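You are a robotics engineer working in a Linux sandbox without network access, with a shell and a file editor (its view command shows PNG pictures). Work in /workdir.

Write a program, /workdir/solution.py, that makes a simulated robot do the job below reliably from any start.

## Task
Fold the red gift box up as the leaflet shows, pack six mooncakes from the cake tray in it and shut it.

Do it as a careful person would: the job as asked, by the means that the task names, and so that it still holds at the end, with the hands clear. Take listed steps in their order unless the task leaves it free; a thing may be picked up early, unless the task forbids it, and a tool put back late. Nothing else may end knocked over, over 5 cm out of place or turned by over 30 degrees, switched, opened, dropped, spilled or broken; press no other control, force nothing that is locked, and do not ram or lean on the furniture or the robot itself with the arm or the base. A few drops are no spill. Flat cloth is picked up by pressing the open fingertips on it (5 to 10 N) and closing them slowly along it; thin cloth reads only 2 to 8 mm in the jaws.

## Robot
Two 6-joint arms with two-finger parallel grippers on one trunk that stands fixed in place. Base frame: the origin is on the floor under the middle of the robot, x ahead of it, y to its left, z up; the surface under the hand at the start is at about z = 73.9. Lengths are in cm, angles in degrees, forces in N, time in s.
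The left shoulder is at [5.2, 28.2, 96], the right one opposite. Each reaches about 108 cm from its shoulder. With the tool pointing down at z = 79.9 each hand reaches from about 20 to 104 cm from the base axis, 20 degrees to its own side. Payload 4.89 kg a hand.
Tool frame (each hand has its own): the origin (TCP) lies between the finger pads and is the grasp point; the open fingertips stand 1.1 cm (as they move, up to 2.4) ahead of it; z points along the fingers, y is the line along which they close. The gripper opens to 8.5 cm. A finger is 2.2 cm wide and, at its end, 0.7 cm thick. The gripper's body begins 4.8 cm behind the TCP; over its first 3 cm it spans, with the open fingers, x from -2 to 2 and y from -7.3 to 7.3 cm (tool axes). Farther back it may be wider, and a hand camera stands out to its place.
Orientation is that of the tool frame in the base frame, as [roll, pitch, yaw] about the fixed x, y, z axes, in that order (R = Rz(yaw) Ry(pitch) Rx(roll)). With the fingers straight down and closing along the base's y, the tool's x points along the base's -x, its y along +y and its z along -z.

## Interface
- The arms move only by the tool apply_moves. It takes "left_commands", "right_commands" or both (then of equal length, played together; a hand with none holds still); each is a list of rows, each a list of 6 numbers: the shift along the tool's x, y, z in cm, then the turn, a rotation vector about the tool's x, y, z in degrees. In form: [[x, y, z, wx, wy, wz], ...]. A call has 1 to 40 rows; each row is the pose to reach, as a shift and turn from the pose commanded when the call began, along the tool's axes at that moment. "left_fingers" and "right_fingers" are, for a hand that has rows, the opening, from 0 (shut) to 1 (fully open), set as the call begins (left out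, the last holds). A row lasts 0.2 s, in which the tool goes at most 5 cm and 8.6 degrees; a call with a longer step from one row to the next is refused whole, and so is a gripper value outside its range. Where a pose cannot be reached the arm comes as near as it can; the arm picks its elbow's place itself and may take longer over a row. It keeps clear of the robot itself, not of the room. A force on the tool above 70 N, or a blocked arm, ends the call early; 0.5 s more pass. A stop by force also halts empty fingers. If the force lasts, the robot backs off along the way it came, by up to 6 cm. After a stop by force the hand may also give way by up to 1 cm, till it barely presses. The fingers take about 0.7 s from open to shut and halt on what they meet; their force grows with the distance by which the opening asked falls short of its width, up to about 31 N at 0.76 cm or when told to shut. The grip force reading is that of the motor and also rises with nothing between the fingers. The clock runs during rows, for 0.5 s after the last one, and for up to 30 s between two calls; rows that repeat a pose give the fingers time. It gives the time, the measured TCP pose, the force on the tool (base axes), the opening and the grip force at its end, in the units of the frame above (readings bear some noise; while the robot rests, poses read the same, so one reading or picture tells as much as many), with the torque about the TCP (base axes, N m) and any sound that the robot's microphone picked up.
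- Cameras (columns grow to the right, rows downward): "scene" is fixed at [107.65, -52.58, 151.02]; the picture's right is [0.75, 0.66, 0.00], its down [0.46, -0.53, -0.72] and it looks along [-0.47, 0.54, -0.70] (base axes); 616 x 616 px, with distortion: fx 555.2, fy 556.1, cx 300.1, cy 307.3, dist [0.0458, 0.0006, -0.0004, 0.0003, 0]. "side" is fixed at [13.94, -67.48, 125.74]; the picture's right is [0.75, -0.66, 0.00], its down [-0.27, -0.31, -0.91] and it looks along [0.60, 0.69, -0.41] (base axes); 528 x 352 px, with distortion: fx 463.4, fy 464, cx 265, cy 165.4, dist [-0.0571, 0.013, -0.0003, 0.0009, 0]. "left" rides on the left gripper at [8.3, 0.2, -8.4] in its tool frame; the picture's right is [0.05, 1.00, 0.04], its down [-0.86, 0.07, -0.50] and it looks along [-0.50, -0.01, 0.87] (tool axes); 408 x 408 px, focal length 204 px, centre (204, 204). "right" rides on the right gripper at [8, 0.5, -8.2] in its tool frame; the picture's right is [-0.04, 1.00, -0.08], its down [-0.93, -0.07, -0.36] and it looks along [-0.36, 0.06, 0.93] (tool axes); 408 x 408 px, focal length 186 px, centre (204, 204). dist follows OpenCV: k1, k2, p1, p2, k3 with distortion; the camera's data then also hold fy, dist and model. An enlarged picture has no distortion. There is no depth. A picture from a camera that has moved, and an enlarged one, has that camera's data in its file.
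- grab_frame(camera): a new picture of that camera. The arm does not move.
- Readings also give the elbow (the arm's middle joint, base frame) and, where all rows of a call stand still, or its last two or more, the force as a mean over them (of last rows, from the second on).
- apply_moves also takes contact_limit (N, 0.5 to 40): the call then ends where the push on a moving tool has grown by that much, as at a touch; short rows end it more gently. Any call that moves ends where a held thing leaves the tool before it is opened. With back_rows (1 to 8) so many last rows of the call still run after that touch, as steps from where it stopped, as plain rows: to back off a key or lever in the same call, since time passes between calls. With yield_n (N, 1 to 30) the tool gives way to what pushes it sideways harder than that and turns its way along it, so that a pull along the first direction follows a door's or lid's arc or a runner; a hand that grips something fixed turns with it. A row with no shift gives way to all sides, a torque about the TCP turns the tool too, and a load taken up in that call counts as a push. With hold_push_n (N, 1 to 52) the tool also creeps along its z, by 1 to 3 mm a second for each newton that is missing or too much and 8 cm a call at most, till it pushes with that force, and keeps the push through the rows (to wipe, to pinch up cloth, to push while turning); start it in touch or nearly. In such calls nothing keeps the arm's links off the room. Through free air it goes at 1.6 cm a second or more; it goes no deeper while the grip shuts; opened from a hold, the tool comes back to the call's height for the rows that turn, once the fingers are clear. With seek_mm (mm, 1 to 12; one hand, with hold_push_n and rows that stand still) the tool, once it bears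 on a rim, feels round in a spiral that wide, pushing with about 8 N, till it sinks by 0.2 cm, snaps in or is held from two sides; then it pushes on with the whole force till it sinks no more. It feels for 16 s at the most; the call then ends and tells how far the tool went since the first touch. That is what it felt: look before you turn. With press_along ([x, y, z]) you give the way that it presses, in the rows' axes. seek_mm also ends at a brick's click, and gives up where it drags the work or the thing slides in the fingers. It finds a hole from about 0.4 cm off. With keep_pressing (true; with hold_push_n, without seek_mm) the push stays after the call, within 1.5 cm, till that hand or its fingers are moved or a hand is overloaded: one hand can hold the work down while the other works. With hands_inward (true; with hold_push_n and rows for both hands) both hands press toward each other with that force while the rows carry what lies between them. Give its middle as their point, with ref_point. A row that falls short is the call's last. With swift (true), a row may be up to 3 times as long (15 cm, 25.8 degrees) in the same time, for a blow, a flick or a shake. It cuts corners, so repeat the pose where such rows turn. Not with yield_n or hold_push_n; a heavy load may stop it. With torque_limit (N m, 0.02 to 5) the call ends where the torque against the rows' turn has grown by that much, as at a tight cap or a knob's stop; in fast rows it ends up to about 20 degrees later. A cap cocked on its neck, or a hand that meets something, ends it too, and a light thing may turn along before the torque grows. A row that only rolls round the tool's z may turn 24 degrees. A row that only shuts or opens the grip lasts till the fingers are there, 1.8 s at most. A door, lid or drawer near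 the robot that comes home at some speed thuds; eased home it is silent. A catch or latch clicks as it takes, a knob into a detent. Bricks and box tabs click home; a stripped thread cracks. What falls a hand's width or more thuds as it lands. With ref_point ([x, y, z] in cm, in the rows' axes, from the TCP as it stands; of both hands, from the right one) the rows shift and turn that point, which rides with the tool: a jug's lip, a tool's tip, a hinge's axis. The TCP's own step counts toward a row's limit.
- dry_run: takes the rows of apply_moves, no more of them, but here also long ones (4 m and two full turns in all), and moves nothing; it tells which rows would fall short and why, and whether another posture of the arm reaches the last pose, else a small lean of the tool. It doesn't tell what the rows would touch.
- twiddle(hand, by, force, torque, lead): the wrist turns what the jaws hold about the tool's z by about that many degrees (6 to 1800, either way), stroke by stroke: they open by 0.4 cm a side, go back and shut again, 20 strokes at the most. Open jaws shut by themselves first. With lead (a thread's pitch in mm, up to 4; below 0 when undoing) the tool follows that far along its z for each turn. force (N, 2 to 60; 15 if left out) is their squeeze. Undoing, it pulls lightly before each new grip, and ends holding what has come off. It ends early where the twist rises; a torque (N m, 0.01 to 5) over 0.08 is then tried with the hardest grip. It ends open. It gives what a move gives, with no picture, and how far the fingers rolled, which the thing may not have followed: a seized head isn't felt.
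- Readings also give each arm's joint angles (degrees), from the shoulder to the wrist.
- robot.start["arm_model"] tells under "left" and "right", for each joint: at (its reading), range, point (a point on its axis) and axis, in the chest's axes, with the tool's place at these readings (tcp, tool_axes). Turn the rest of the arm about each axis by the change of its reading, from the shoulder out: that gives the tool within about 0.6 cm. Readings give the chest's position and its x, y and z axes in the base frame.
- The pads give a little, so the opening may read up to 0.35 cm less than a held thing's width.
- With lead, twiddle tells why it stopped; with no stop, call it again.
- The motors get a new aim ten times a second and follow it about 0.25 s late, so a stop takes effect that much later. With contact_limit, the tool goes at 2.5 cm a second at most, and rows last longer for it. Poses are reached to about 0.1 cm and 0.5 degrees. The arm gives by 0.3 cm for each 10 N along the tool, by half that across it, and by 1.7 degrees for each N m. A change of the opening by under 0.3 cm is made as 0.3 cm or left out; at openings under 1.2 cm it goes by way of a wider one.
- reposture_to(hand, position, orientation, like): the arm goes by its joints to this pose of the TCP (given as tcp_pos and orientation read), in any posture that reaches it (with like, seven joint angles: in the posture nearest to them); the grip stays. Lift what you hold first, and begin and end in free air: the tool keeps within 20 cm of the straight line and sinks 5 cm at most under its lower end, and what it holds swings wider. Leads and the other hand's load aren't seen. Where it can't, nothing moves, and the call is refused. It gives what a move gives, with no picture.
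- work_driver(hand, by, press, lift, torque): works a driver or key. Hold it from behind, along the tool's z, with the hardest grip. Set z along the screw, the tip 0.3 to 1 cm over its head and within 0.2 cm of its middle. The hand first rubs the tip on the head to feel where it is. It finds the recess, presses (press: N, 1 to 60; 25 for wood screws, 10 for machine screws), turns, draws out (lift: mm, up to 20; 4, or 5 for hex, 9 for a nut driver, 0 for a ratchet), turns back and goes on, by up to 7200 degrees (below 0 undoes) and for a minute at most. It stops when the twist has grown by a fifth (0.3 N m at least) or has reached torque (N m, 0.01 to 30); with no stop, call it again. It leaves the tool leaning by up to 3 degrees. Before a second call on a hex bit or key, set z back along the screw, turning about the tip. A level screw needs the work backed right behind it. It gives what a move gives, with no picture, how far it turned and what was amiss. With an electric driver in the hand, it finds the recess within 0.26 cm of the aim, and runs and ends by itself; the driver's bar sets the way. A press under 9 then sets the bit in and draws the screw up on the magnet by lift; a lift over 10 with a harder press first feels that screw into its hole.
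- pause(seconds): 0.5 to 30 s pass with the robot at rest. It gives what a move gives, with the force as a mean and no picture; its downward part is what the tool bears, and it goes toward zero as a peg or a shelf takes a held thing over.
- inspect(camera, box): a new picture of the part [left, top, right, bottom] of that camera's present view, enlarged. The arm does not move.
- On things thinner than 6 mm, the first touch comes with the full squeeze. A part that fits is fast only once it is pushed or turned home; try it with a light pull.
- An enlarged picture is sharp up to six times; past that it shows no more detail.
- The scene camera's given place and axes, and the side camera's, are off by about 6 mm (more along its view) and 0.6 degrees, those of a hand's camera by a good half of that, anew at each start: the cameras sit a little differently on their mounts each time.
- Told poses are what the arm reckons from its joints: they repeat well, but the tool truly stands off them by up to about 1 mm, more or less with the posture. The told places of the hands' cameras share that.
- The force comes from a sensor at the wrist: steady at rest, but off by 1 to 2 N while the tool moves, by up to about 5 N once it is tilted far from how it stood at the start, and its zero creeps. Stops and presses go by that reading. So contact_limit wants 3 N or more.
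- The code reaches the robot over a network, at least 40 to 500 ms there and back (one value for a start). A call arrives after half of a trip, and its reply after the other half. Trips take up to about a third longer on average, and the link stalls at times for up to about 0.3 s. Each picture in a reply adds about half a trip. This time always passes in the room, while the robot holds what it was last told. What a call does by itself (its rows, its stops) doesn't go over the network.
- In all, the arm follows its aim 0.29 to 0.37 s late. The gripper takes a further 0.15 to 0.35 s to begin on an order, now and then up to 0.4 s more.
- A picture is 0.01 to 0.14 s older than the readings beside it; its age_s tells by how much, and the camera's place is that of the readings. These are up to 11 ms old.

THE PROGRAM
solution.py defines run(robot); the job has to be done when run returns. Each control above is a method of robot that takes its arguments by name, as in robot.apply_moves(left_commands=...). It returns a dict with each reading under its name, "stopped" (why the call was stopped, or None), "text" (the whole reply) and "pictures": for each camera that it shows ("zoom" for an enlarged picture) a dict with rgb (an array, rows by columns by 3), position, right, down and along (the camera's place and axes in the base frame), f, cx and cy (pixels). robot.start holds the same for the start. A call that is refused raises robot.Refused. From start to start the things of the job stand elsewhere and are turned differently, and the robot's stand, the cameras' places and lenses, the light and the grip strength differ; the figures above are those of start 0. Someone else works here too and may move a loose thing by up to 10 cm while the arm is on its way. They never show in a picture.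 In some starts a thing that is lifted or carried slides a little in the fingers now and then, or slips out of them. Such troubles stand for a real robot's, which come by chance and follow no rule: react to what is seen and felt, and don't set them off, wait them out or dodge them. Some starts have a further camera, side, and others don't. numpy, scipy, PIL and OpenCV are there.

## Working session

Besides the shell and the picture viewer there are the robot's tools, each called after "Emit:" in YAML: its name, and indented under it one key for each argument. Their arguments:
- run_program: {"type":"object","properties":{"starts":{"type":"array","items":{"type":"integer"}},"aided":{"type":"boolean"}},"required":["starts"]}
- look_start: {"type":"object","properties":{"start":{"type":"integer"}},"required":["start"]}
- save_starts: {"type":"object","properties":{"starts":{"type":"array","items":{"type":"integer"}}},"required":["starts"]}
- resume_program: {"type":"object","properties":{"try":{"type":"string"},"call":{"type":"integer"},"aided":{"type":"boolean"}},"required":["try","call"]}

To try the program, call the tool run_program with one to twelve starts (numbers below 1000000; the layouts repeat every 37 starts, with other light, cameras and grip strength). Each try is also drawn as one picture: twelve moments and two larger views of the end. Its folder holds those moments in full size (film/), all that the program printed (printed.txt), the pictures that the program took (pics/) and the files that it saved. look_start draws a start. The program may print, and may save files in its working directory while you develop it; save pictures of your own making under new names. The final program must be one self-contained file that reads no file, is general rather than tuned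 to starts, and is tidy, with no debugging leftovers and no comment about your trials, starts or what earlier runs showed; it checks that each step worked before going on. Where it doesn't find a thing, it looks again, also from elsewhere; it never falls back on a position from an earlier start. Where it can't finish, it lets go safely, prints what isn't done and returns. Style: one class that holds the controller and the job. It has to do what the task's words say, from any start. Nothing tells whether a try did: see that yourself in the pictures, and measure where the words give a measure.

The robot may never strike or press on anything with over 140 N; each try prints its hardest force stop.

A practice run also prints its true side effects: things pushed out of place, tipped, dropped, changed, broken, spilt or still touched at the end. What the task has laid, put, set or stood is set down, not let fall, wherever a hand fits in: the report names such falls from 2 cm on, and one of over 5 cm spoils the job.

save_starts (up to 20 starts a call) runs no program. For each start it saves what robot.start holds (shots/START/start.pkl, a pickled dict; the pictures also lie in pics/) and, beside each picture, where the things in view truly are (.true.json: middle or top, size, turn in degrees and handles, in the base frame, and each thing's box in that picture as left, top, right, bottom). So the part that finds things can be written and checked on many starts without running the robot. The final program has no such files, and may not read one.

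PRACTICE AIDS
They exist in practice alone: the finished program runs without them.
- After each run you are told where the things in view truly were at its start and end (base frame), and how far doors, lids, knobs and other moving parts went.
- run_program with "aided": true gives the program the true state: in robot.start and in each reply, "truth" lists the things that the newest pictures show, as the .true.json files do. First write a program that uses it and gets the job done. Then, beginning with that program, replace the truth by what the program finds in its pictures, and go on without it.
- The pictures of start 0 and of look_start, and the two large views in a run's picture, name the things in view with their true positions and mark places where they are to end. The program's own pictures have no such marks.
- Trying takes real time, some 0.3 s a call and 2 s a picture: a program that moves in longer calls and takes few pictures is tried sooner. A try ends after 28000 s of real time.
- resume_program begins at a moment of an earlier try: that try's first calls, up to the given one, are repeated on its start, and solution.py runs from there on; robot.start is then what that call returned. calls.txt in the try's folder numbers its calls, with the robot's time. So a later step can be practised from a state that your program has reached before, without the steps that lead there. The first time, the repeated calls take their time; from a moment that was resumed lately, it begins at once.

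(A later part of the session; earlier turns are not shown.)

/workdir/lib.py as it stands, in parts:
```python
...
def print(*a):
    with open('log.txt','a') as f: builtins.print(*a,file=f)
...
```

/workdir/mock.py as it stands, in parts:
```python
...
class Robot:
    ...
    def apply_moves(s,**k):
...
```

```bash
cd /workdir && cat dev.py; ls runs/038_start17 | head -30; grep -n -E "^(29[0-9]|30[0-4]|31[0-7]) " runs/038_start17/moves.txt | cut -c1-330
```

```text
import pickle, time, builtins, traceback
from PIL import Image
np.set_printoptions(precision=2, suppress=True, linewidth=220)
def log(*a):
    with open('log.txt', 'a') as f: builtins.print(*a, file=f)
def ab(name): return ''.join(w[0] for w in name.split()) + ('g' if name.endswith('wing') else '')
class Count:
    def __init__(s, r): s._r = r; s.n = 0; s.start = r.start; s.Refused = r.Refused; s.truth = {}; s.cakes = []; s.pics = []
    def __getattr__(s, k):
        f = getattr(s._r, k)
        def g(**kw):
            s.n += 1; r = f(**kw)
            if r.get('stopped'): log('   STOP', s.n, r['stopped'][:130])
            if 'heard' in r.get('text', ''): log('   ', s.n, [l for l in r['text'].split('\n') if 'heard' in l][0][:80])
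            if k == 'apply_moves': s.truth = {}
            tr = r.get('truth') if r.get('pictures') else None
            if tr:
                tr = tr['things'] if isinstance(tr, dict) else tr
                s.cakes = [t for t in tr if t['name'] == 'mooncake']
                s.truth.update({t['name'].replace('red gift box ', '').replace('left', 'near').replace('right', 'far').replace('lid ', ''): t for t in tr})
            return r
        return g
class Dev(BoxPacker):
    verbose = True
    def ck(s, name):
        log('==', name, 'call', s.robot.n, 't', s.reading.get('t'))
        pickle.dump({k: v for k, v in s.__dict__.items() if k not in ('robot', 'ways', 'room', 'overviews', 'survey')}, open(f'ck_{s.robot.n}.pkl', 'wb'))
    @classmethod
    def resume(cls, robot, run, n):
        s = cls.__new__(cls); s.__dict__.update(pickle.load(open(f'/workdir/runs/{run}/ck_{n}.pkl', 'rb')))
        s.room, s.overviews = pickle.load(open(f'/workdir/runs/{run}/room.pkl', 'rb')); s.keep_room()
        s.robot = Count(robot); s.robot.n = n; s.ways = {}; s.clicks = 0; s.survey = lambda: None
        return s
    def keep_room(s):
        pickle.dump(((s.room[0], s.room[1].astype(np.float32)), {'scene': {**s.overviews['scene'], 'tones': None}}), open('room.pkl', 'wb'))
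    def view(s, camera, picture):
        v = super().view(camera, picture); v['n'] = s.robot.n
        with open('views.pkl', 'ab') as f: pickle.dump((s.robot.n, camera, {k: x for k, x in picture.items() if k != 'rgb'}, {k: x for k, x in s.reading.items() if k[:4] in ('left', 'righ')}), f)
        return v
    def chart_table(s, views):
        super().chart_table(views); s.keep_room(); log('chart', round(s.table, 2), s.table_edge, s.tray, s.mount_error)
    def choose(s, stages):
        s.ck('choose'); name, parts = super().choose(stages)
        log('  ', name, [(p.hand[0], attitude_of(p.poses[0]).round().tolist()) for p in parts], s.rate([parts], [s.place])[1]); return name, parts
    def slide(s, place, parts):
        log('   slide', s.place, '->', place, parts.hand, parts.opening, s.under_tray()); super().slide(place, parts)
    def fit_box(s, views, place, calibrate=False):
        r = super().fit_box(views, place, calibrate); s.counts = r[3]
        if calibrate: log('   calib', r[0], r[3].tolist())
        return r
    def recognise(s, views, place, creases=()):
        before = dict(s.angles)
        ok = super().recognise(views, place, creases); T = s.robot.truth; extra = ''
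        with open('looks.pkl', 'ab') as f: pickle.dump(([v['n'] for v in views], place, before, set(s.bent), list(creases), T), f)
        if 'red gift box' in T:
            b = T['red gift box']; extra = f"err {s.place - [*b['centre'][:2], b['yaw']]}"
        ang = ' '.join(f"{ab(k)}={s.angles[k]:.0f}" + (f"/{T[k]['now']:.0f}" if k in T else '') for k in PANELS if k in s.bent)
        log('   look' if ok else '   LOOK FAILED', s.robot.n, s.place, extra, ' '.join(f'{a}/{b}' for a, b in s.counts), ang); return ok
    def move(s, paths=None, jaws=None, **k):
        ok = super().move(paths, jaws, **k)
        who = [f.name for f in traceback.extract_stack() if f.name not in ('move', 'work', 'stroke')][-1]
        I = np.linalg.inv(s.box_frame()) if s.place is not None else np.eye(4)
        line = f"      m {s.robot.n} {who} " + ' '.join(f"{h[0]}{carry(I @ s.measured(h), 2.4 * Z).round(1)} F{(I[:3, :3] @ s.force(h)).round(0)} w{s.width(h)}/{s.squeeze(h)}" for h in HANDS)
        with open('moves.txt', 'a') as f: builtins.print(re.sub(r' +', ' ', line), file=f)
        for h in HANDS:
            g = gap(s.aim[h], s.measured(h))
            if g[0] > 1.5 + (who in ('slide', 'roll_front')) or g[1] > 4 or np.linalg.norm(s.force(h)) > 35 + 15 * (who in ('slide', 'roll_front')): log('   OFF', s.robot.n, who, h, np.round(g, 1), s.force(h))
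        return ok
    def spot_cakes(s, views, *a):
        r = super().spot_cakes(views, *a); log('   spot', s.robot.n, len(r)); return r
    def measure_cakes(s, views, cakes, resize=False):
        r = super().measure_cakes(views, cakes, resize)
        if s.robot.cakes:
            tc = np.array([c['centre'][:2] for c in s.robot.cakes]); m = np.array(r)[:, :2]
            log('   cakes', (m - tc[cdist(m, tc).argmin(1)]).round(2).tolist(), s.cake_size, s.robot.cakes[0]['size'])
        elif resize: log('   size', s.cake_size)
        return r
    def lay_cake(s, slot, lean):
        log('   grip', s.width('right'), s.squeeze('right'), 'lean', lean); ok = super().lay_cake(slot, lean)
        if not ok: log('   SLIP')
        return ok
    def pick_cake(s, slot):
        r = super().pick_cake(slot)
        if r is None: log('   SLIP? cake gone', s.robot.n)
        return r
    def count_cakes(s):
        super().count_cakes(); log('   count: empty', len(s.slots), 'astray', s.cakes)
    def let_go(s):
        log('   TROUBLE', s.robot.n, traceback.format_exc().strip().split('\n')[-1]); super().let_go()
    def tell(s, tag, cam='scene', names=('front wall', 'wall top', 'inner wall', 'near side', 'far side', 'near front ear', 'far front ear')):
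        I = np.linalg.inv(s.box_frame()); F = {h: (I[:3, :3] @ s.force(h)).round(0) for h in HANDS}
        snd = 'CLICK' if 'click' in s.reading.get('text', '') else ''
        s.robot.grab_frame(camera=cam); T = s.robot.truth
        log(tag, *[f"{ab(k)}={T[k]['now']:.0f}" for k in names if k in T], F['right'], s.width('right'), s.squeeze('right'), snd)
calls.txt
ck_107.pkl
ck_123.pkl
ck_138.pkl
ck_14.pkl
ck_166.pkl
ck_182.pkl
ck_198.pkl
ck_214.pkl
ck_230.pkl
ck_248.pkl
ck_261.pkl
ck_276.pkl
ck_289.pkl
ck_30.pkl
ck_307.pkl
ck_325.pkl
ck_46.pkl
ck_62.pkl
ck_78.pkl
film
film.png
log.txt
looks.pkl
moves.txt
pics
printed.txt
room.pkl
solution.py
views.pkl
```

```bash
cd /workdir && grep -E " (pick_cake|lay_cake) " runs/038_start17/moves.txt | sed -E 's/ l\[.*\] w[0-9.]+\/[0-9.-]+ r/ r/' | cut -c1-140; grep -n -A12 "call 289" runs/038_start17/log.txt | cut -c1-220; cat src/d_room.py
```

```text
 m 238 pick_cake r[ 0.6 -28.9 4.1] F[0. 0. 0.] w5.32/0.0
 m 240 pick_cake r[ 0.5 -28.8 1.1] F[ 0. 0. -0.] w5.32/0.0
 m 241 pick_cake r[ 0.5 -28.8 1.1] F[0. 0. 0.] w4.24/3.7
 m 242 lay_cake r[5.5 2.9 2.1] F[-0. -0. -1.] w4.24/3.1
 m 243 lay_cake r[5.5 2.9 0.9] F[ 0. 0. -0.] w4.24/3.6
 m 244 lay_cake r[5.5 2.8 0.9] F[ 0. -0. -0.] w5.11/0.0
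 m 251 pick_cake r[ 11.9 -27.4 4.1] F[ 0. -0. -0.] w5.4/0.1
 m 253 pick_cake r[ 11.9 -27.4 1.1] F[ 1. -0. -0.] w5.4/0.1
 m 254 pick_cake r[ 11.9 -27.4 1.1] F[ 0. -0. -0.] w4.24/4.2
 m 255 lay_cake r[ 5.3 -2.6 2.1] F[ 0. -0. -1.] w4.24/3.7
 m 256 lay_cake r[ 5.3 -2.5 1. ] F[ 0. -0. -0.] w4.24/4.0
 m 257 lay_cake r[ 5.3 -2.5 1. ] F[ 0. -0. -0.] w5.11/0.0
 m 264 pick_cake r[ 5.6 -31.1 4.1] F[ 1. -0. -0.] w5.4/0.1
 m 266 pick_cake r[ 5.6 -31.2 1.1] F[-0. -0. -0.] w5.4/0.0
 m 267 pick_cake r[ 5.6 -31.2 1.1] F[-0. -0. -0.] w4.24/0.7
 m 268 pick_cake r[ 5.6 -31.2 1.1] F[-0. -0. -0.] w4.52/0.0
 m 269 pick_cake r[ 5.6 -31.2 1.1] F[-0. -0. -0.] w4.12/3.8
 m 270 lay_cake r[0. 2.9 2. ] F[ 0. -0. -1.] w4.12/3.7
 m 271 lay_cake r[0.1 2.8 0.9] F[ 1. -0. -0.] w4.12/4.2
 m 272 lay_cake r[0.1 2.8 0.9] F[ 0. -0. -0.] w4.92/0.0
 m 279 pick_cake r[ 5.7 -37.8 4.1] F[ 1. -0. -0.] w5.4/0.0
 m 281 pick_cake r[ 5.7 -37.7 1.1] F[ 0. 0. -0.] w5.4/0.0
 m 282 pick_cake r[ 5.7 -37.7 1.1] F[0. 0. 0.] w4.24/3.7
 m 283 lay_cake r[-0.1 -2.5 2.1] F[ 0. -0. -0.] w4.24/3.4
 m 284 lay_cake r[-0.1 -2.5 1. ] F[ 0. -0. -1.] w4.24/3.2
 m 285 lay_cake r[-0.1 -2.5 0.9] F[ 0. -0. -1.] w5.07/0.0
 m 292 pick_cake r[ -0.5 -38.9 4.1] F[ 0. -0. -0.] w5.4/0.0
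 m 294 pick_cake r[ -0.5 -38.9 1.2] F[-0. -0. -0.] w5.4/0.0
 m 296 pick_cake r[ -0.5 -38.9 1.1] F[ 0. -0. -1.] w4.28/0.1
 m 297 pick_cake r[ -0.5 -38.9 1.1] F[ 0. 0. -1.] w4.6/0.0
 m 298 pick_cake r[ -0.5 -38.9 1.1] F[ 0. 0. -1.] w4.05/0.8
 m 299 pick_cake r[ -0.5 -38.9 1.1] F[ 0. 0. -1.] w4.31/0.1
 m 300 pick_cake r[ -0.5 -38.9 1.1] F[ 0. 0. -0.] w3.95/4.0
 m 301 lay_cake r[-5.4 2.8 2. ] F[ 0. 0. -1.] w3.95/3.9
 m 302 lay_cake r[-5.4 2.8 1. ] F[ 1. -0. 2.] w3.95/4.0
 m 303 lay_cake r[-5.4 2.8 0.8] F[ 1. -0. 0.] w4.71/0.2
 m 310 pick_cake r[ 15.6 -35.7 4.1] F[ 0. -0. -0.] w5.32/0.0
 m 312 pick_cake r[ 15.6 -35.7 1.1] F[ 0. -0. -0.] w5.32/0.1
 m 313 pick_cake r[ 15.6 -35.7 1.1] F[-0. 0. 0.] w4.28/4.5
 m 314 lay_cake r[-5.5 -2.7 2. ] F[ 0. 0. -1.] w4.28/4.3
 m 315 lay_cake r[-5.5 -2.7 0.9] F[ 1. 0. -0.] w4.28/3.9
 m 316 lay_cake r[-5.5 -2.7 0.9] F[ 0. 0. -0.] w5.04/0.0
95:== choose call 289 t 485.5
96-   lid [('l', [-90.0, -0.0, 35.0]), ('r', [90.0, -0.0, -35.0])] [2.]
97-   spot 291 1
98-   cakes [[0.07, 0.1]] [4.15 2.42] [4.4, 4.4, 2.7]
99-   spot 293 1
100-   cakes [[0.02, 0.13]] [4.15 2.42] [4.4, 4.4, 2.7]
101-   STOP 295 stopped in row 3 (right hand): the held thing left the tool; the commanded pose is now the measured one
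102-   grip 3.95 4.0 lean 0
103-   look 307 [72.76  9.51  8.27] err [ 0.06 -0.09  0.27] 51/61 162/170 107/116 bw=28/29 f=51
104-== choose call 307 t 514.5
105-   lid [('l', [-90.0, -0.0, 35.0]), ('r', [90.0, -0.0, -35.0])] [2.]
106-   spot 309 1
107-   cakes [[0.12, 0.1]] [4.15 2.42] [4.4, 4.4, 2.7]

    # ---------------------------------------------------------------- seeing the cakes and the table

    def cake_outline(self, view, cakes, diameter, height):
        """Points round each cake (x, y, height of its foot): on its top's far rim and on its foot's near rim."""
        ring = cakes[..., None, :] + COMPASS * diameter / 2
        far = (cakes - view["pose"][:3, 3]) @ COMPASS.T > -diameter / 2
        return ring + Z * (self.table + far[..., None] * height)

    def spot_cakes(self, views, middle, radius, foot=TRAY):
        """Rough places of cakes, the clearest first: where edges run along a cake's outline in the views."""
        cell = 0.25
        grids = [self.level_grid(middle, radius + 3, cell, height) for height in (foot, foot + self.cake_size[1])]
        total = count = warm = 0
        for view in views:
            fields = []
            for grid in grids:
                pixels = self.project(view, grid)
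                tones = [sample(tone, pixels, 0) for tone in view["tones"]]
                slopes = [dx + 1j * dy for dx, dy in (np.gradient(cv2.GaussianBlur(tone, (0, 0), 0.8), cell) for tone in tones)]
                seen = ndimage.minimum_filter(sample(view["open"], pixels, 0) > 0.99, 5)
                fields.append((sum(slope ** 2 for slope in slopes) / (sum(abs(slope) ** 2 for slope in slopes) + 0.08) * seen, seen))
            warm = warm + np.sign(tones[0] - self.warm_level[view["camera"]]) * seen
            for way in COMPASS[::2]:
                far = (grids[0] - view["pose"][:3, 3]) @ way > -self.cake_size[0] / 2
                shift = -np.round(way[:2] * self.cake_size[0] / 2 / cell).astype(int)
                edge, seen = (np.where(far, np.roll(top, shift, (0, 1)), np.roll(low, shift, (0, 1))) for low, top in zip(*fields))
                total, count = total + (edge / complex(*way[:2]) ** 2).real, count + seen
        score = total / (count + 4) * (ndimage.minimum_filter(warm, 7) > 0)
        peaks = (score == ndimage.maximum_filter(score, 23)) & (score > 0.33)
        return list((grids[0][peaks] - Z * self.table)[np.argsort(-score[peaks])])

    def measure_cakes(self, views, cakes, resize=False):
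        """Exact places of cakes from the sharpest edges near their outlines; with `resize`, their size too."""
        steps = np.arange(-0.8, 0.81, 0.05)
        cakes, size = np.array(cakes), self.cake_size.copy()
        for spread in (0.5, 0.3, 0.25):
            rows, offsets = [], []
            for view in views:
                ring = self.cake_outline(view, cakes, *size)
                pixels = self.project(view, ring[:, :, None] + steps[:, None] * COMPASS[:, None])
                slope = np.linalg.norm([ndimage.gaussian_filter1d(sample(tone, pixels, 0), 1.5, order=1, mode="nearest")
                                        for tone in view["tones"]], axis=0)
                best = np.argmax(slope * np.exp(-(steps / spread) ** 4 / 8), -1)
                good = (sample(view["open"], pixels, 0).min(-1) > 0.99) & (slope.max(-1) > 0.0125)
                rays = ring - view["pose"][:3, 3]
                lean = np.sum(rays * COMPASS, -1) / -rays[..., 2]
                for cake, way in zip(*np.nonzero(good)):
                    rows.append(np.append(np.outer(np.arange(len(cakes)) == cake, COMPASS[way, :2]), [0.5, max(lean[cake, way], 0)]))
                    offsets.append(steps[best[cake, way]])
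            prior = np.diag([0.3] * 2 * len(cakes) + [0.5 if resize else 5] * 2)
            rows, offsets = np.vstack([*rows, prior]), np.append(offsets, np.zeros(len(prior)))
            change = np.zeros(len(prior))
            for _ in range(8):
                weight = 1 / np.hypot(1, (offsets - rows @ change) / 0.1)
                change = np.linalg.lstsq(rows * weight[:, None], offsets * weight, rcond=None)[0]
            cakes[:, :2] += change[:-2].reshape(-1, 2)
            size += change[-2:]
        if resize:
            self.cake_size = size
        return list(cakes)

    def chart_table(self, views):
        """Finds the table's edge next to the robot, the cakes, and the room that tray and leaflet take up."""
        grid = self.level_grid(self.place, 75, 1, 0)
        votes = []
        for view in views:
            warmth, seen = self.lay_out(view, view["tones"][0], grid)
            votes.append(np.sign(warmth - self.warm_level[view["camera"]]) * seen)
        close = [vote for vote, view in zip(votes, views) if view["camera"] in HANDS]
        top = np.where(np.min(close, 0) < 0, -1, np.max(close, 0))
        near = np.hypot(*(grid[..., :2] - self.place[:2]).T).T < 50
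        bins, edges = np.arange(-50, 10, 0.25), []
        for yaw in np.arange(-35, 35.1, 0.5):
            inward = np.array([cos(yaw), sin(yaw)])
            profile = np.histogram((grid[near][:, :2] - self.place[:2]) @ inward, bins, weights=top[near])[0]
            rise = np.convolve(profile, np.repeat([1, -1], 40), "valid")
            edges.append((rise.max(), *inward, self.place[:2] @ inward + bins[rise.argmax() + 40]))
        self.table_edge = np.array(max(edges)[1:])

        cakes = self.spot_cakes(views, self.place[:2] - [0, 20], 55)
        cakes = [cake for cake in cakes if self.inland(cake) > 1 and not self.in_box(cake)]
        cakes = [cake for cake in cakes if np.linalg.norm(cake - np.median(cakes[:5], 0)) < 22][:CAKES]
        self.tray = np.mean(cakes, 0)[:2] if cakes else self.beside_box("right", 0, 35)
        to_cakes = np.min([np.linalg.norm(grid[..., :2] - cake[:2], axis=-1) for cake in cakes] or [np.inf], 0)
        solid = ndimage.grey_closing((np.sum(votes, 0) <= 0) | (to_cakes < 3), 7) & (self.inland(grid) > 2)
        tall = solid & (self.inland(grid) > 20) & (to_cakes > 9)
        run = np.cumsum(tall, 0)
        run -= np.maximum.accumulate(run * ~tall, 0)
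        heights = np.where(solid, np.clip(3 * run, 3, 27), -1)
        self.room = grid[0, 0], ndimage.distance_transform_edt(np.arange(40) > heights[..., None]) - 0.5

    def inland(self, points):
        """How far points lie behind the table's edge."""
        return points[..., :2] @ self.table_edge[:2] - self.table_edge[2]

    def elbow_room(self, points):
        """How far points are from the tray, the leaflet and all that is not known to be bare table."""
        corner, distances = self.room
        return ndimage.map_coordinates(distances, np.moveaxis(points - corner, -1, 0), order=1, mode="nearest")
```

Emit:
resume_program:
  try: "038_start17"
  call: 295

```text
start 17: the program ran to its end; ended at 497 s after 0 calls; force stops 0; side effects: mc cake broken; picture: runs/042_start17/film.png
truly, at the start (base frame, cm): red gift box middle [77.1, 18.6, 75.0], turned 19.0 degrees; mooncake middle [82.7, -20.5, 76.6], turned -81.0 degrees; red gift box inside top [77.0, 18.7, 75.1], turned 19.0 degrees; mooncake middle [88.5, -16.0, 76.6], turned -1.0 degrees; mooncake middle [93.2, -23.8, 76.6], turned 174.0 degrees; mooncake middle [77.3, -19.0, 76.6], turned 31.0 degrees; mooncake middle [77.8, -29.0, 76.6], turned 48.0 degrees; mooncake middle [83.8, -27.2, 76.6], turned -88.0 degrees; red gift box left back ear middle [62.4, 24.0, 75.0], turned to 0.0 degrees (shut 90.0, open 0.0); red gift box left side middle [65.5, 14.7, 75.0], turned to 0.0 degrees (shut 90.0, open 0.0); red gift box left lid wing middle [60.1, 33.6, 75.0], turned to 0.0 degrees (shut 90.0, open 0.0); red gift box left front ear middle [68.7, 5.4, 75.0], turned to -0.0 degrees (shut 90.0, open 0.0); red gift box back wall middle [73.9, 27.9, 75.0], turned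 to -0.0 degrees (shut 90.0, open 0.0); red gift box lid middle [70.9, 36.9, 75.0], turned to -0.0 degrees (shut 90.0, open 0.0); cake tray middle [84.2, -21.8, 75.4], turned -70.0 degrees; red gift box lid flap middle [68.0, 45.5, 75.0], turned to 0.0 degrees (shut 90.0, open 0.0)
truly, at the end (base frame, cm): red gift box middle [72.7, 9.6, 75.0], turned 8.0 degrees; mooncake middle [77.7, 13.1, 76.4], turned 46.0 degrees; red gift box inside top [72.7, 9.7, 75.1], turned 8.0 degrees; mooncake middle [78.4, 7.6, 76.4], turned -1.0 degrees; mooncake middle [72.3, 12.4, 76.4], turned -81.0 degrees; mooncake middle [73.0, 6.8, 76.4], turned -88.0 degrees; mooncake middle [77.7, -29.0, 76.6], turned 48.0 degrees; mooncake middle [93.2, -23.8, 76.6], turned 174.0 degrees; cake tray middle [84.2, -21.8, 75.4], turned -70.0 degrees; red gift box lid flap middle [69.3, 33.7, 86.1], turned to 48.4 degrees (shut 90.0, open 0.0); red gift box left lid wing middle [61.2, 25.3, 82.6], turned to 90.7 degrees (shut 90.0, open 0.0); red gift box lid middle [70.2, 27.3, 80.7], turned to -0.5 degrees (shut 90.0, open 0.0); red gift box right lid wing middle [79.4, 27.9, 82.6], turned to 90.9 degrees (shut 90.0, open 0.0); red gift box left back ear middle [65.0, 15.5, 77.6], turned to 91.9 degrees (shut 90.0, open 0.0); red gift box front wall middle [73.7, 2.5, 77.6], turned to 89.5 degrees (shut 90.0, open 0.0); red gift box wall top middle [73.7, 2.7, 80.2], turned to 90.5 degrees (shut 90.0, open 0.0)
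truly, parts that move: red gift box left back ear turns from 90 (shut) to 0 (open) degrees: 0 at the start, 0 to 91.9 on the way, 91.9 at the end; red gift box left side turns from 90 (shut) to 0 (open) degrees: 0 at the start, 0 to 0 on the way, 0 at the end; red gift box left lid wing turns from 90 (shut) to 0 (open) degrees: 0 at the start, 0 to 90.7 on the way, 90.7 at the end; red gift box left front ear turns from 90 (shut) to 0 (open) degrees: -0 at the start, -0 to -0 on the way, -0 at the end; red gift box back wall turns from 90 (shut) to 0 (open) degrees: -0 at the start, -0 to -0 on the way, -0 at the end; red gift box lid turns from 90 (shut) to 0 (open) degrees: -0 at the start, -0.5 to -0 on the way, -0.5 at the end; red gift box lid flap turns from 90 (shut) to 0 (open) degrees: 0 at the start, 0 to 48.4 on the way, 48.4 at the end; red gift box right lid wing turns from 90 (shut) to 0 (open) degrees: 90.9 at the start, 90.9 to 90.9 on the way, 90.9 at the end
```

```bash
cd /workdir && ls runs | tr '\n' ' '; cat > grips.py <<'E'
import re,glob,sys
for d in sorted(glob.glob('runs/0[2-9]*_start*')):
    try: L=open(d+'/log.txt').read(); M=open(d+'/moves.txt').read().split('\n')
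    except: continue
    if len(sys.argv)>1 and not any(d.startswith('runs/'+a) for a in sys.argv[1:]): continue
    sz=re.findall(r'cakes .*\] \[([\d. ]+)\] \[([\d., ]+)\]',L) or re.findall(r'size \[([\d. ]+)\]()',L)
    if not sz: continue
    seq=[];cur=[]
    for l in M:
        m=re.match(r' m (\d+) (\w+) .* w([\d.]+)/([\d.-]+)$',l)
        if not m: continue
        if m[2]=='pick_cake': cur.append((float(m[3]),float(m[4])))
        elif cur:
            dia=float(sz[0][0].split()[0])
            c=[x for x in cur if x[0]<dia+0.9]; seq.append(c[::2]); cur=[]
    print(d[5:],sz[0], ' | '.join(' '.join(f'{w}/{f}' for w,f in c) for c in seq))
E
python grips.py
```

```text
002_start11 003_start0 004_start0 005_start0 006_start0 007_start0 008_start0 009_start0 010_start0 011_start0 012_start0 013_start0 014_start0 015_start0 016_start0 017_start0 018_start0 019_start0 020_start0 021_start0 022_start0 023_start0 024_start0 025_start14 025_start17 025_start8 026_start14 026_start17 027_start0 028_start0 028_start12 028_start16 028_start5 029_start0 029_start16 029_start5 029_start9 030_start10 030_start12 030_start19 030_start2 030_start8 030_start9 031_start8 032_start8 033_start8 034_start8 035_start8 036_start12 037_start1 037_start11 037_start12 037_start13 037_start19 037_start2 037_start3 037_start4 037_start6 037_start7 037_start8 037_start9 038_start1 038_start11 038_start12 038_start14 038_start15 038_start17 038_start18 038_start3 038_start4 038_start8 039_start17 040_start17 041_start17 042_start17 029_start0 ('4.6 2.6', '4.9, 4.9, 2.7') 4.61/6.8 | 4.64/3.1 | 4.64/5.6 | 4.64/2.0 | 4.44/0.0 3.84/0.0 | 4.67/6.0 | 4.64/0.9
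029_start16 ('4.6 2.6', '4.2, 4.2, 2.6') 4.39/0.0 3.92/5.0 | 3.96/4.6 | 4.03/5.5 | 4.03/1.4 | 4.03/4.8 | 4.07/3.9
029_start5 ('4.6 2.6', '4.7, 4.7, 2.6') 4.43/2.7 | 4.47/5.3 | 4.43/2.7 | 4.41/1.7 | 4.43/3.2 | 4.47/5.5
030_start10 ('4.01 2.7 ', '4.3, 4.3, 2.6') 4.07/0.2 4.0/3.0 | 4.2/3.1 | 4.24/0.0 4.0/1.1 3.92/3.6 | 4.16/1.7 4.0/0.4 3.92/2.9 | 4.2/2.6 | 4.16/2.8
030_start12 ('4.21 2.36', '4.5, 4.5, 2.5') 4.29/1.9 4.29/3.5 | 4.29/0.7 4.2/3.8 | 4.36/3.0 | 4.36/2.9 | 4.29/1.1 4.16/1.6 4.11/3.3 | 4.31/2.3 4.29/2.2 4.25/4.2
030_start9 ('3.93 2.51', '4.2, 4.2, 2.7') 
036_start12 ('4.24 2.29', '4.5, 4.5, 2.5') 
037_start12 ('4.19 2.43', '4.5, 4.5, 2.5') 
037_start13 ('4.28 2.18', '4.6, 4.6, 2.5') 4.5/0.1 4.19/4.9 | 4.37/5.5 | 4.31/0.0 4.12/0.0 3.91/0.0 3.81/0.0 3.6/0.0 3.41/0.0 3.19/0.0 | 4.28/0.9 4.25/1.9 4.12/5.4 | 4.4/3.2 | 4.4/4.3 | 4.4/3.2
037_start19 ('4.22 2.25', '4.5, 4.5, 2.5') 4.37/3.2 | 4.31/2.1 4.28/2.7 | 4.31/2.6 | 4.37/3.6 | 4.37/4.0 | 4.37/3.4
037_start2 ('4.16 2.28', '4.5, 4.5, 2.5') 4.32/3.9 | 4.32/4.1 | 4.22/2.0 4.06/0.0 4.0/3.1 | 4.29/5.4 | 4.32/4.4 | 4.29/2.8
037_start3 ('4.32 2.17', '4.5, 4.5, 2.5') 4.31/0.5 4.28/3.0 |  | 4.4/0.3 4.31/2.9 | 4.37/1.0 4.31/1.8 4.28/3.0 | 4.4/1.6 4.37/2.6 | 4.37/1.0 4.31/2.9 | 4.4/0.7 4.37/2.4
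037_start6 ('4.21 2.39', '4.5, 4.5, 2.5') 4.36/3.2 | 4.36/2.4 | 4.36/2.9 | 4.36/3.4 | 4.36/2.2 4.32/3.3 | 4.32/4.4
037_start7 ('4.36 2.16', '4.5, 4.5, 2.5') 4.43/2.1 4.4/2.6 | 4.43/1.0 4.37/3.3 | 4.5/0.7 4.31/2.8 | 4.43/1.5 4.4/3.8 | 4.4/0.8 4.31/2.4 | 4.43/0.9 4.37/3.1
037_start8 ('4.63 2.23', '4.9, 4.9, 2.5') 4.75/4.0 | 4.72/2.7 | 4.75/3.9 | 4.75/4.0 | 4.69/1.4 4.65/3.9 | 4.75/3.2
037_start9 ('3.89 2.65', '4.2, 4.2, 2.7') 4.03/2.5 | 4.03/4.3 | 4.07/3.6 | 4.07/3.9 | 4.1/3.8 | 4.07/3.5
038_start1 ('4.31 2.54', '4.6, 4.6, 2.8') 4.4/2.3 4.37/3.9 | 4.43/1.9 4.4/3.5 | 4.5/3.6 | 4.43/2.2 4.37/3.5 | 4.43/2.9 | 4.43/2.7
038_start11 ('4.2  2.62', '4.5, 4.5, 2.8') 4.27/1.6 4.23/2.8 | 4.38/2.6 | 4.3/1.8 4.3/3.0 | 4.27/2.0 4.23/2.1 4.23/2.6 | 4.27/2.3 4.27/2.3 4.27/3.6 | 4.27/1.3 4.23/3.1
038_start12 ('4.21 2.36', '4.5, 4.5, 2.5') 4.31/1.8 4.29/2.7 | 4.31/0.9 4.2/3.4 | 4.36/3.0 | 4.36/3.6 | 4.25/1.3 4.25/2.5 | 4.29/1.7 4.29/2.7
038_start14 ('4.02 2.53', '4.3, 4.3, 2.7') 4.08/2.5 | 4.2/3.9 | 4.2/3.8 | 4.12/2.6 | 4.12/2.9 | 4.15/3.8
038_start15 ('4.11 2.42', '4.3, 4.3, 2.7') 4.2/1.5 4.16/4.2 | 4.2/2.9 | 4.16/0.2 4.04/5.8 | 4.16/1.3 4.08/5.6 | 4.16/1.5 4.0/2.3 4.04/1.3 3.96/3.9 | 4.16/0.4 4.08/3.2
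038_start17 ('4.15 2.42', '4.4, 4.4, 2.7') 4.24/3.7 | 4.24/4.2 | 4.24/0.7 4.12/3.8 | 4.24/3.7 | 4.28/0.1 4.05/0.8 3.95/4.0 | 4.28/4.5
038_start18 ('4.33 2.49', '4.7, 4.7, 2.7') 4.56/3.0 | 4.48/2.9 | 4.51/2.4 | 4.51/1.9 4.48/3.8 | 4.51/3.1 | 4.45/2.4
038_start3 ('4.33 2.12', '4.5, 4.5, 2.5') 4.31/0.8 4.25/2.6 | 4.4/0.7 4.31/3.2 | 4.37/1.0 4.37/2.0 4.31/3.2 | 4.4/0.2 4.31/1.4 4.28/3.3 | 4.4/0.6 4.37/2.6 | 4.31/0.1 4.25/2.1 4.25/2.2 4.19/3.7
038_start4 ('4.47 1.9 ', '4.6, 4.6, 2.4') 4.47/0.2 4.41/1.5 4.35/3.3 | 4.52/0.1 4.41/0.8 4.32/2.5 |  | 4.52/0.1 4.41/1.8 4.35/3.0 | 4.55/0.5 4.47/1.7 4.44/3.5 | 4.55/1.0 4.47/2.6 | 4.47/0.9 4.44/0.8 4.41/2.8
038_start8 ('4.61 2.23', '4.9, 4.9, 2.5') 4.72/2.7 | 4.75/3.7 | 4.69/1.7 4.65/3.0 | 4.72/2.4 | 4.75/4.0 | 4.69/2.6
```

```bash
cd /workdir && cat > solution.py <<'E'
def run(robot):
    def jaw(w, n=3):
        r = robot.apply_moves(right_commands=[[0]*6]*n, right_fingers=w/8.5)
        print(round(w,2), r['t'], r['right_gripper_width'], r['right_finger_force'], r['right_wrist_force'], r['stopped'])
    def tr():
        r = robot.grab_frame(camera='right'); T = r['truth']; T = T['things'] if isinstance(T, dict) else T
        print(r['right_tcp_pos'], r['right_orientation'], [(t['name'], t['centre'], t['size'], t.get('yaw')) for t in T if 'cake' in t['name']])
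    tr()
    for w in (4.8, 4.45, 4.75, 4.35, 4.65, 4.25, 4.55, 4.15, 4.5, 4.1):
        jaw(w)
    tr()
E
```

```text
(no output)
```

Emit:
resume_program:
  try: "038_start17"
  call: 294
  aided: true

```text
start 17: the program crashed; ended at 495 s after 1 calls; force stops 0; side effects: none; picture: runs/043_start17/film.png
truly, at the start (base frame, cm): red gift box middle [77.1, 18.6, 75.0], turned 19.0 degrees; mooncake middle [82.7, -20.5, 76.6], turned -81.0 degrees; red gift box inside top [77.0, 18.7, 75.1], turned 19.0 degrees; mooncake middle [88.5, -16.0, 76.6], turned -1.0 degrees; mooncake middle [93.2, -23.8, 76.6], turned 174.0 degrees; mooncake middle [77.3, -19.0, 76.6], turned 31.0 degrees; mooncake middle [77.8, -29.0, 76.6], turned 48.0 degrees; mooncake middle [83.8, -27.2, 76.6], turned -88.0 degrees; red gift box left back ear middle [62.4, 24.0, 75.0], turned to 0.0 degrees (shut 90.0, open 0.0); red gift box left side middle [65.5, 14.7, 75.0], turned to 0.0 degrees (shut 90.0, open 0.0); red gift box left lid wing middle [60.1, 33.6, 75.0], turned to 0.0 degrees (shut 90.0, open 0.0); red gift box left front ear middle [68.7, 5.4, 75.0], turned to -0.0 degrees (shut 90.0, open 0.0); red gift box back wall middle [73.9, 27.9, 75.0], turned to -0.0 degrees (shut 90.0, open 0.0); red gift box lid middle [70.9, 36.9, 75.0], turned to -0.0 degrees (shut 90.0, open 0.0); cake tray middle [84.2, -21.8, 75.4], turned -70.0 degrees; red gift box lid flap middle [68.0, 45.5, 75.0], turned to 0.0 degrees (shut 90.0, open 0.0)
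truly, at the end (base frame, cm): red gift box middle [72.7, 9.6, 75.0], turned 8.0 degrees; mooncake middle [77.7, 13.1, 76.4], turned 46.0 degrees; red gift box inside top [72.7, 9.7, 75.1], turned 8.0 degrees; mooncake middle [78.4, 7.6, 76.4], turned -1.0 degrees; mooncake middle [72.3, 12.4, 76.4], turned -81.0 degrees; mooncake middle [73.0, 6.8, 76.4], turned -88.0 degrees; mooncake middle [77.8, -29.0, 76.6], turned 48.0 degrees; mooncake middle [93.2, -23.8, 76.6], turned 174.0 degrees; cake tray middle [84.2, -21.8, 75.4], turned -70.0 degrees; red gift box lid flap middle [69.3, 33.7, 86.1], turned to 48.4 degrees (shut 90.0, open 0.0); red gift box left lid wing middle [61.2, 25.3, 82.6], turned to 90.7 degrees (shut 90.0, open 0.0); red gift box lid middle [70.2, 27.3, 80.7], turned to -0.5 degrees (shut 90.0, open 0.0); red gift box right lid wing middle [79.4, 27.9, 82.6], turned to 90.9 degrees (shut 90.0, open 0.0); red gift box left back ear middle [65.0, 15.5, 77.6], turned to 91.9 degrees (shut 90.0, open 0.0); red gift box front wall middle [73.7, 2.5, 77.6], turned to 89.5 degrees (shut 90.0, open 0.0); red gift box wall top middle [73.7, 2.7, 80.2], turned to 90.5 degrees (shut 90.0, open 0.0)
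truly, parts that move: red gift box left back ear turns from 90 (shut) to 0 (open) degrees: 0 at the start, 0 to 91.9 on the way, 91.9 at the end; red gift box left side turns from 90 (shut) to 0 (open) degrees: 0 at the start, 0 to 0 on the way, 0 at the end; red gift box left lid wing turns from 90 (shut) to 0 (open) degrees: 0 at the start, 0 to 90.7 on the way, 90.7 at the end; red gift box left front ear turns from 90 (shut) to 0 (open) degrees: -0 at the start, -0 to -0 on the way, -0 at the end; red gift box back wall turns from 90 (shut) to 0 (open) degrees: -0 at the start, -0 to -0 on the way, -0 at the end; red gift box lid turns from 90 (shut) to 0 (open) degrees: -0 at the start, -0.5 to -0 on the way, -0.5 at the end; red gift box lid flap turns from 90 (shut) to 0 (open) degrees: 0 at the start, 0 to 48.4 on the way, 48.4 at the end; red gift box right lid wing turns from 90 (shut) to 0 (open) degrees: 90.9 at the start, 90.9 to 90.9 on the way, 90.9 at the end
Traceback (most recent call last):
  File "solution.py", line 8, in run
    tr()
    ~~^^
  File "solution.py", line 7, in tr
    print(r['right_tcp_pos'], r['right_orientation'], [(t['name'], t['centre'], t['size'], t.get('yaw')) for t in T if 'cake' in t['name']])
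          ~^^^^^^^^^^^^^^^^^
KeyError: 'right_tcp_pos'
```

```bash
cd /workdir && sed -i "s/print(r\['right_tcp_pos'\], r\['right_orientation'\], /print(robot.start['right_tcp_pos'], robot.start['right_orientation'], /" solution.py
```

```text
(no output)
```

Emit:
resume_program:
  try: "038_start17"
  call: 294
  aided: true

```text
start 17: the program ran to its end; ended at 510 s after 12 calls; force stops 0; side effects: mc cake is still touched; picture: runs/044_start17/film.png
truly, at the start (base frame, cm): red gift box middle [77.1, 18.6, 75.0], turned 19.0 degrees; mooncake middle [82.7, -20.5, 76.6], turned -81.0 degrees; red gift box inside top [77.0, 18.7, 75.1], turned 19.0 degrees; mooncake middle [88.5, -16.0, 76.6], turned -1.0 degrees; mooncake middle [93.2, -23.8, 76.6], turned 174.0 degrees; mooncake middle [77.3, -19.0, 76.6], turned 31.0 degrees; mooncake middle [77.8, -29.0, 76.6], turned 48.0 degrees; mooncake middle [83.8, -27.2, 76.6], turned -88.0 degrees; red gift box left back ear middle [62.4, 24.0, 75.0], turned to 0.0 degrees (shut 90.0, open 0.0); red gift box left side middle [65.5, 14.7, 75.0], turned to 0.0 degrees (shut 90.0, open 0.0); red gift box left lid wing middle [60.1, 33.6, 75.0], turned to 0.0 degrees (shut 90.0, open 0.0); red gift box left front ear middle [68.7, 5.4, 75.0], turned to -0.0 degrees (shut 90.0, open 0.0); red gift box back wall middle [73.9, 27.9, 75.0], turned to -0.0 degrees (shut 90.0, open 0.0); red gift box lid middle [70.9, 36.9, 75.0], turned to -0.0 degrees (shut 90.0, open 0.0); cake tray middle [84.2, -21.8, 75.4], turned -70.0 degrees; red gift box lid flap middle [68.0, 45.5, 75.0], turned to 0.0 degrees (shut 90.0, open 0.0)
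truly, at the end (base frame, cm): red gift box middle [72.7, 9.6, 75.0], turned 8.0 degrees; mooncake middle [77.7, 13.1, 76.4], turned 46.0 degrees; red gift box inside top [72.7, 9.7, 75.1], turned 8.0 degrees; mooncake middle [78.4, 7.6, 76.4], turned -1.0 degrees; mooncake middle [72.3, 12.4, 76.4], turned -81.0 degrees; mooncake middle [73.0, 6.8, 76.4], turned -88.0 degrees; mooncake middle [77.7, -29.0, 76.6], turned 48.0 degrees; mooncake middle [93.2, -23.8, 76.6], turned 174.0 degrees; cake tray middle [84.2, -21.8, 75.4], turned -70.0 degrees; red gift box lid flap middle [69.3, 33.7, 86.1], turned to 48.4 degrees (shut 90.0, open 0.0); red gift box left lid wing middle [61.2, 25.3, 82.6], turned to 90.7 degrees (shut 90.0, open 0.0); red gift box lid middle [70.2, 27.3, 80.7], turned to -0.5 degrees (shut 90.0, open 0.0); red gift box right lid wing middle [79.4, 27.9, 82.6], turned to 90.9 degrees (shut 90.0, open 0.0); red gift box left back ear middle [65.0, 15.5, 77.6], turned to 91.9 degrees (shut 90.0, open 0.0); red gift box front wall middle [73.7, 2.5, 77.6], turned to 89.5 degrees (shut 90.0, open 0.0); red gift box wall top middle [73.7, 2.7, 80.2], turned to 90.5 degrees (shut 90.0, open 0.0)
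truly, parts that move: red gift box left back ear turns from 90 (shut) to 0 (open) degrees: 0 at the start, 0 to 91.9 on the way, 91.9 at the end; red gift box left side turns from 90 (shut) to 0 (open) degrees: 0 at the start, 0 to 0 on the way, 0 at the end; red gift box left lid wing turns from 90 (shut) to 0 (open) degrees: 0 at the start, 0 to 90.7 on the way, 90.7 at the end; red gift box left front ear turns from 90 (shut) to 0 (open) degrees: -0 at the start, -0 to -0 on the way, -0 at the end; red gift box back wall turns from 90 (shut) to 0 (open) degrees: -0 at the start, -0 to -0 on the way, -0 at the end; red gift box lid turns from 90 (shut) to 0 (open) degrees: -0 at the start, -0.5 to -0 on the way, -0.5 at the end; red gift box lid flap turns from 90 (shut) to 0 (open) degrees: 0 at the start, 0 to 48.4 on the way, 48.4 at the end; red gift box right lid wing turns from 90 (shut) to 0 (open) degrees: 90.9 at the start, 90.9 to 90.9 on the way, 90.9 at the end
[77.8, -28.86, 78.37] [180.0, 0.1, -126.9] [('mooncake', [77.7, 13.1, 76.4], [4.4, 4.4, 2.7], 46.0), ('mooncake', [78.4, 7.6, 76.4], [4.4, 4.4, 2.7], -1.0), ('mooncake', [72.3, 12.4, 76.4], [4.4, 4.4, 2.7], -81.0), ('mooncake', [73.0, 6.8, 76.4], [4.4, 4.4, 2.7], -88.0), ('mooncake', [77.8, -29.0, 76.6], [4.4, 4.4, 2.7], 48.0), ('mooncake', [93.2, -23.8, 76.6], [4.4, 4.4, 2.7], 174.0), ('cake tray', [84.2, -21.8, 75.4], [15.3, 22.0, 1.0], -70.0)]
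4.8 496.3 4.81 0.1 [-0.2, -0.7, -0.5] None
4.45 497.7 4.48 0.0 [-0.2, -0.2, -0.7] None
4.75 499.0 4.81 0.0 [-0.2, -0.3, -0.1] None
4.35 500.6 4.41 0.1 [-0.2, -0.1, -0.8] None
4.65 501.9 4.67 0.0 [-0.1, -0.2, -0.2] None
4.25 503.7 4.31 0.7 [-0.3, -0.5, -0.5] None
4.55 505.0 4.64 0.1 [0.4, 0.3, -0.2] None
4.15 506.6 4.24 3.7 [0.6, -0.1, 0.1] None
4.5 507.9 4.52 0.0 [0.3, 0.0, -0.5] None
4.1 509.4 4.24 3.6 [0.2, -0.3, -0.8] None
[77.8, -28.86, 78.37] [180.0, 0.1, -126.9] [('mooncake', [77.7, 13.1, 76.4], [4.4, 4.4, 2.7], 46.0), ('mooncake', [78.4, 7.6, 76.4], [4.4, 4.4, 2.7], -1.0), ('mooncake', [72.3, 12.4, 76.4], [4.4, 4.4, 2.7], -81.0), ('mooncake', [73.0, 6.8, 76.4], [4.4, 4.4, 2.7], -88.0), ('mooncake', [77.7, -29.0, 76.6], [4.4, 4.4, 2.7], 48.0), ('mooncake', [93.2, -23.8, 76.6], [4.4, 4.4, 2.7], 174.0), ('cake tray', [84.2, -21.8, 75.4], [15.3, 22.0, 1.0], -70.0)]
```

```bash
cd /workdir && cat > solution.py <<'E'
def run(robot):
    def jaw(w, n=3):
        r = robot.apply_moves(right_commands=[[0]*6]*n, right_fingers=w/8.5)
        return f"{r['right_gripper_width']}/{r['right_finger_force']}" + ('STOP' if r['stopped'] else '')
    jaw(4.8); jaw(4.45)
    for start, n in ((4.5, 16), (4.8, 12), (5.35, 12), (6.5, 8)):
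        out = []
        for _ in range(n):
            jaw(start, 2); out.append(jaw(4.15))
        print(start, *out)
E
```

```text
(no output)
```

Emit:
resume_program:
  try: "038_start17"
  call: 294

```text
start 17: the program ran to its end; ended at 648 s after 98 calls; force stops 0; side effects: mc cake broken; picture: runs/045_start17/film.png
truly, at the start (base frame, cm): red gift box middle [77.1, 18.6, 75.0], turned 19.0 degrees; mooncake middle [82.7, -20.5, 76.6], turned -81.0 degrees; red gift box inside top [77.0, 18.7, 75.1], turned 19.0 degrees; mooncake middle [88.5, -16.0, 76.6], turned -1.0 degrees; mooncake middle [93.2, -23.8, 76.6], turned 174.0 degrees; mooncake middle [77.3, -19.0, 76.6], turned 31.0 degrees; mooncake middle [77.8, -29.0, 76.6], turned 48.0 degrees; mooncake middle [83.8, -27.2, 76.6], turned -88.0 degrees; red gift box left back ear middle [62.4, 24.0, 75.0], turned to 0.0 degrees (shut 90.0, open 0.0); red gift box left side middle [65.5, 14.7, 75.0], turned to 0.0 degrees (shut 90.0, open 0.0); red gift box left lid wing middle [60.1, 33.6, 75.0], turned to 0.0 degrees (shut 90.0, open 0.0); red gift box left front ear middle [68.7, 5.4, 75.0], turned to -0.0 degrees (shut 90.0, open 0.0); red gift box back wall middle [73.9, 27.9, 75.0], turned to -0.0 degrees (shut 90.0, open 0.0); red gift box lid middle [70.9, 36.9, 75.0], turned to -0.0 degrees (shut 90.0, open 0.0); cake tray middle [84.2, -21.8, 75.4], turned -70.0 degrees; red gift box lid flap middle [68.0, 45.5, 75.0], turned to 0.0 degrees (shut 90.0, open 0.0)
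truly, at the end (base frame, cm): red gift box middle [72.7, 9.6, 75.0], turned 8.0 degrees; mooncake middle [77.7, 13.1, 76.4], turned 46.0 degrees; red gift box inside top [72.7, 9.7, 75.1], turned 8.0 degrees; mooncake middle [78.4, 7.6, 76.4], turned -1.0 degrees; mooncake middle [72.3, 12.4, 76.4], turned -81.0 degrees; mooncake middle [73.0, 6.8, 76.4], turned -88.0 degrees; mooncake middle [77.7, -29.0, 76.6], turned 48.0 degrees; mooncake middle [93.2, -23.8, 76.6], turned 174.0 degrees; cake tray middle [84.2, -21.8, 75.4], turned -70.0 degrees; red gift box lid flap middle [69.3, 33.7, 86.1], turned to 48.4 degrees (shut 90.0, open 0.0); red gift box left lid wing middle [61.2, 25.3, 82.6], turned to 90.7 degrees (shut 90.0, open 0.0); red gift box lid middle [70.2, 27.3, 80.7], turned to -0.5 degrees (shut 90.0, open 0.0); red gift box right lid wing middle [79.4, 27.9, 82.6], turned to 90.9 degrees (shut 90.0, open 0.0); red gift box left back ear middle [65.0, 15.5, 77.6], turned to 91.9 degrees (shut 90.0, open 0.0); red gift box front wall middle [73.7, 2.5, 77.6], turned to 89.5 degrees (shut 90.0, open 0.0); red gift box wall top middle [73.7, 2.7, 80.2], turned to 90.5 degrees (shut 90.0, open 0.0)
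truly, parts that move: red gift box left back ear turns from 90 (shut) to 0 (open) degrees: 0 at the start, 0 to 91.9 on the way, 91.9 at the end; red gift box left side turns from 90 (shut) to 0 (open) degrees: 0 at the start, 0 to 0 on the way, 0 at the end; red gift box left lid wing turns from 90 (shut) to 0 (open) degrees: 0 at the start, 0 to 90.7 on the way, 90.7 at the end; red gift box left front ear turns from 90 (shut) to 0 (open) degrees: -0 at the start, -0 to -0 on the way, -0 at the end; red gift box back wall turns from 90 (shut) to 0 (open) degrees: -0 at the start, -0 to -0 on the way, -0 at the end; red gift box lid turns from 90 (shut) to 0 (open) degrees: -0 at the start, -0.5 to -0 on the way, -0.5 at the end; red gift box lid flap turns from 90 (shut) to 0 (open) degrees: 0 at the start, 0 to 48.4 on the way, 48.4 at the end; red gift box right lid wing turns from 90 (shut) to 0 (open) degrees: 90.9 at the start, 90.9 to 90.9 on the way, 90.9 at the end
4.5 4.2/0.0STOP 4.2/0.1 4.2/0.0 4.2/0.1 4.2/0.1 4.2/0.1 4.2/0.1 4.2/0.1 4.2/0.0 4.2/0.1 4.2/0.0 4.2/0.1 4.2/0.0 4.2/0.1 4.2/0.1 4.2/0.0
4.8 4.2/0.1 4.2/0.0 4.2/0.0 4.2/0.0 4.2/0.1 4.2/0.0 4.2/0.1 4.2/0.0 4.2/0.0 4.2/0.0 4.2/0.0 4.2/0.1
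5.35 4.2/0.0 4.2/0.2 4.2/0.1 4.2/0.0 4.2/0.0 4.2/0.0 4.2/0.0 4.2/0.1 4.2/0.1 4.2/0.0 4.2/0.0 4.2/0.1
6.5 4.2/0.0 4.2/0.0 4.2/0.0 4.2/0.1 4.2/0.0 4.2/0.0 4.2/0.1 4.2/0.0
```

```bash
cd /workdir && cat > solution.py <<'E'
def run(robot):
    def jaw(w, n=3, y=0):
        r = robot.apply_moves(right_commands=[[0]*6]*n + [[0,y,0,0,0,0]]*(2 if y else 0), right_fingers=w/8.5)
        return f"{r['right_gripper_width']}/{r['right_finger_force']}" + ('STOP' if r['stopped'] else '')
    print([jaw(w) for w in (4.8, 4.45, 4.75, 4.35, 4.65, 4.25, 4.55, 4.15)])
    for start, n in ((4.5, 10), (4.8, 10), (5.35, 10)):
        out = []
        for _ in range(n):
            jaw(start, 2); out.append(jaw(4.15))
        print(start, *out)
    for y in (0.1, -0.1, 0.1, -0.1, 0.2, -0.2, 0.3, -0.3):
        jaw(5.35, 4, y); print(y, jaw(4.15))
E
```

```text
(no output)
```

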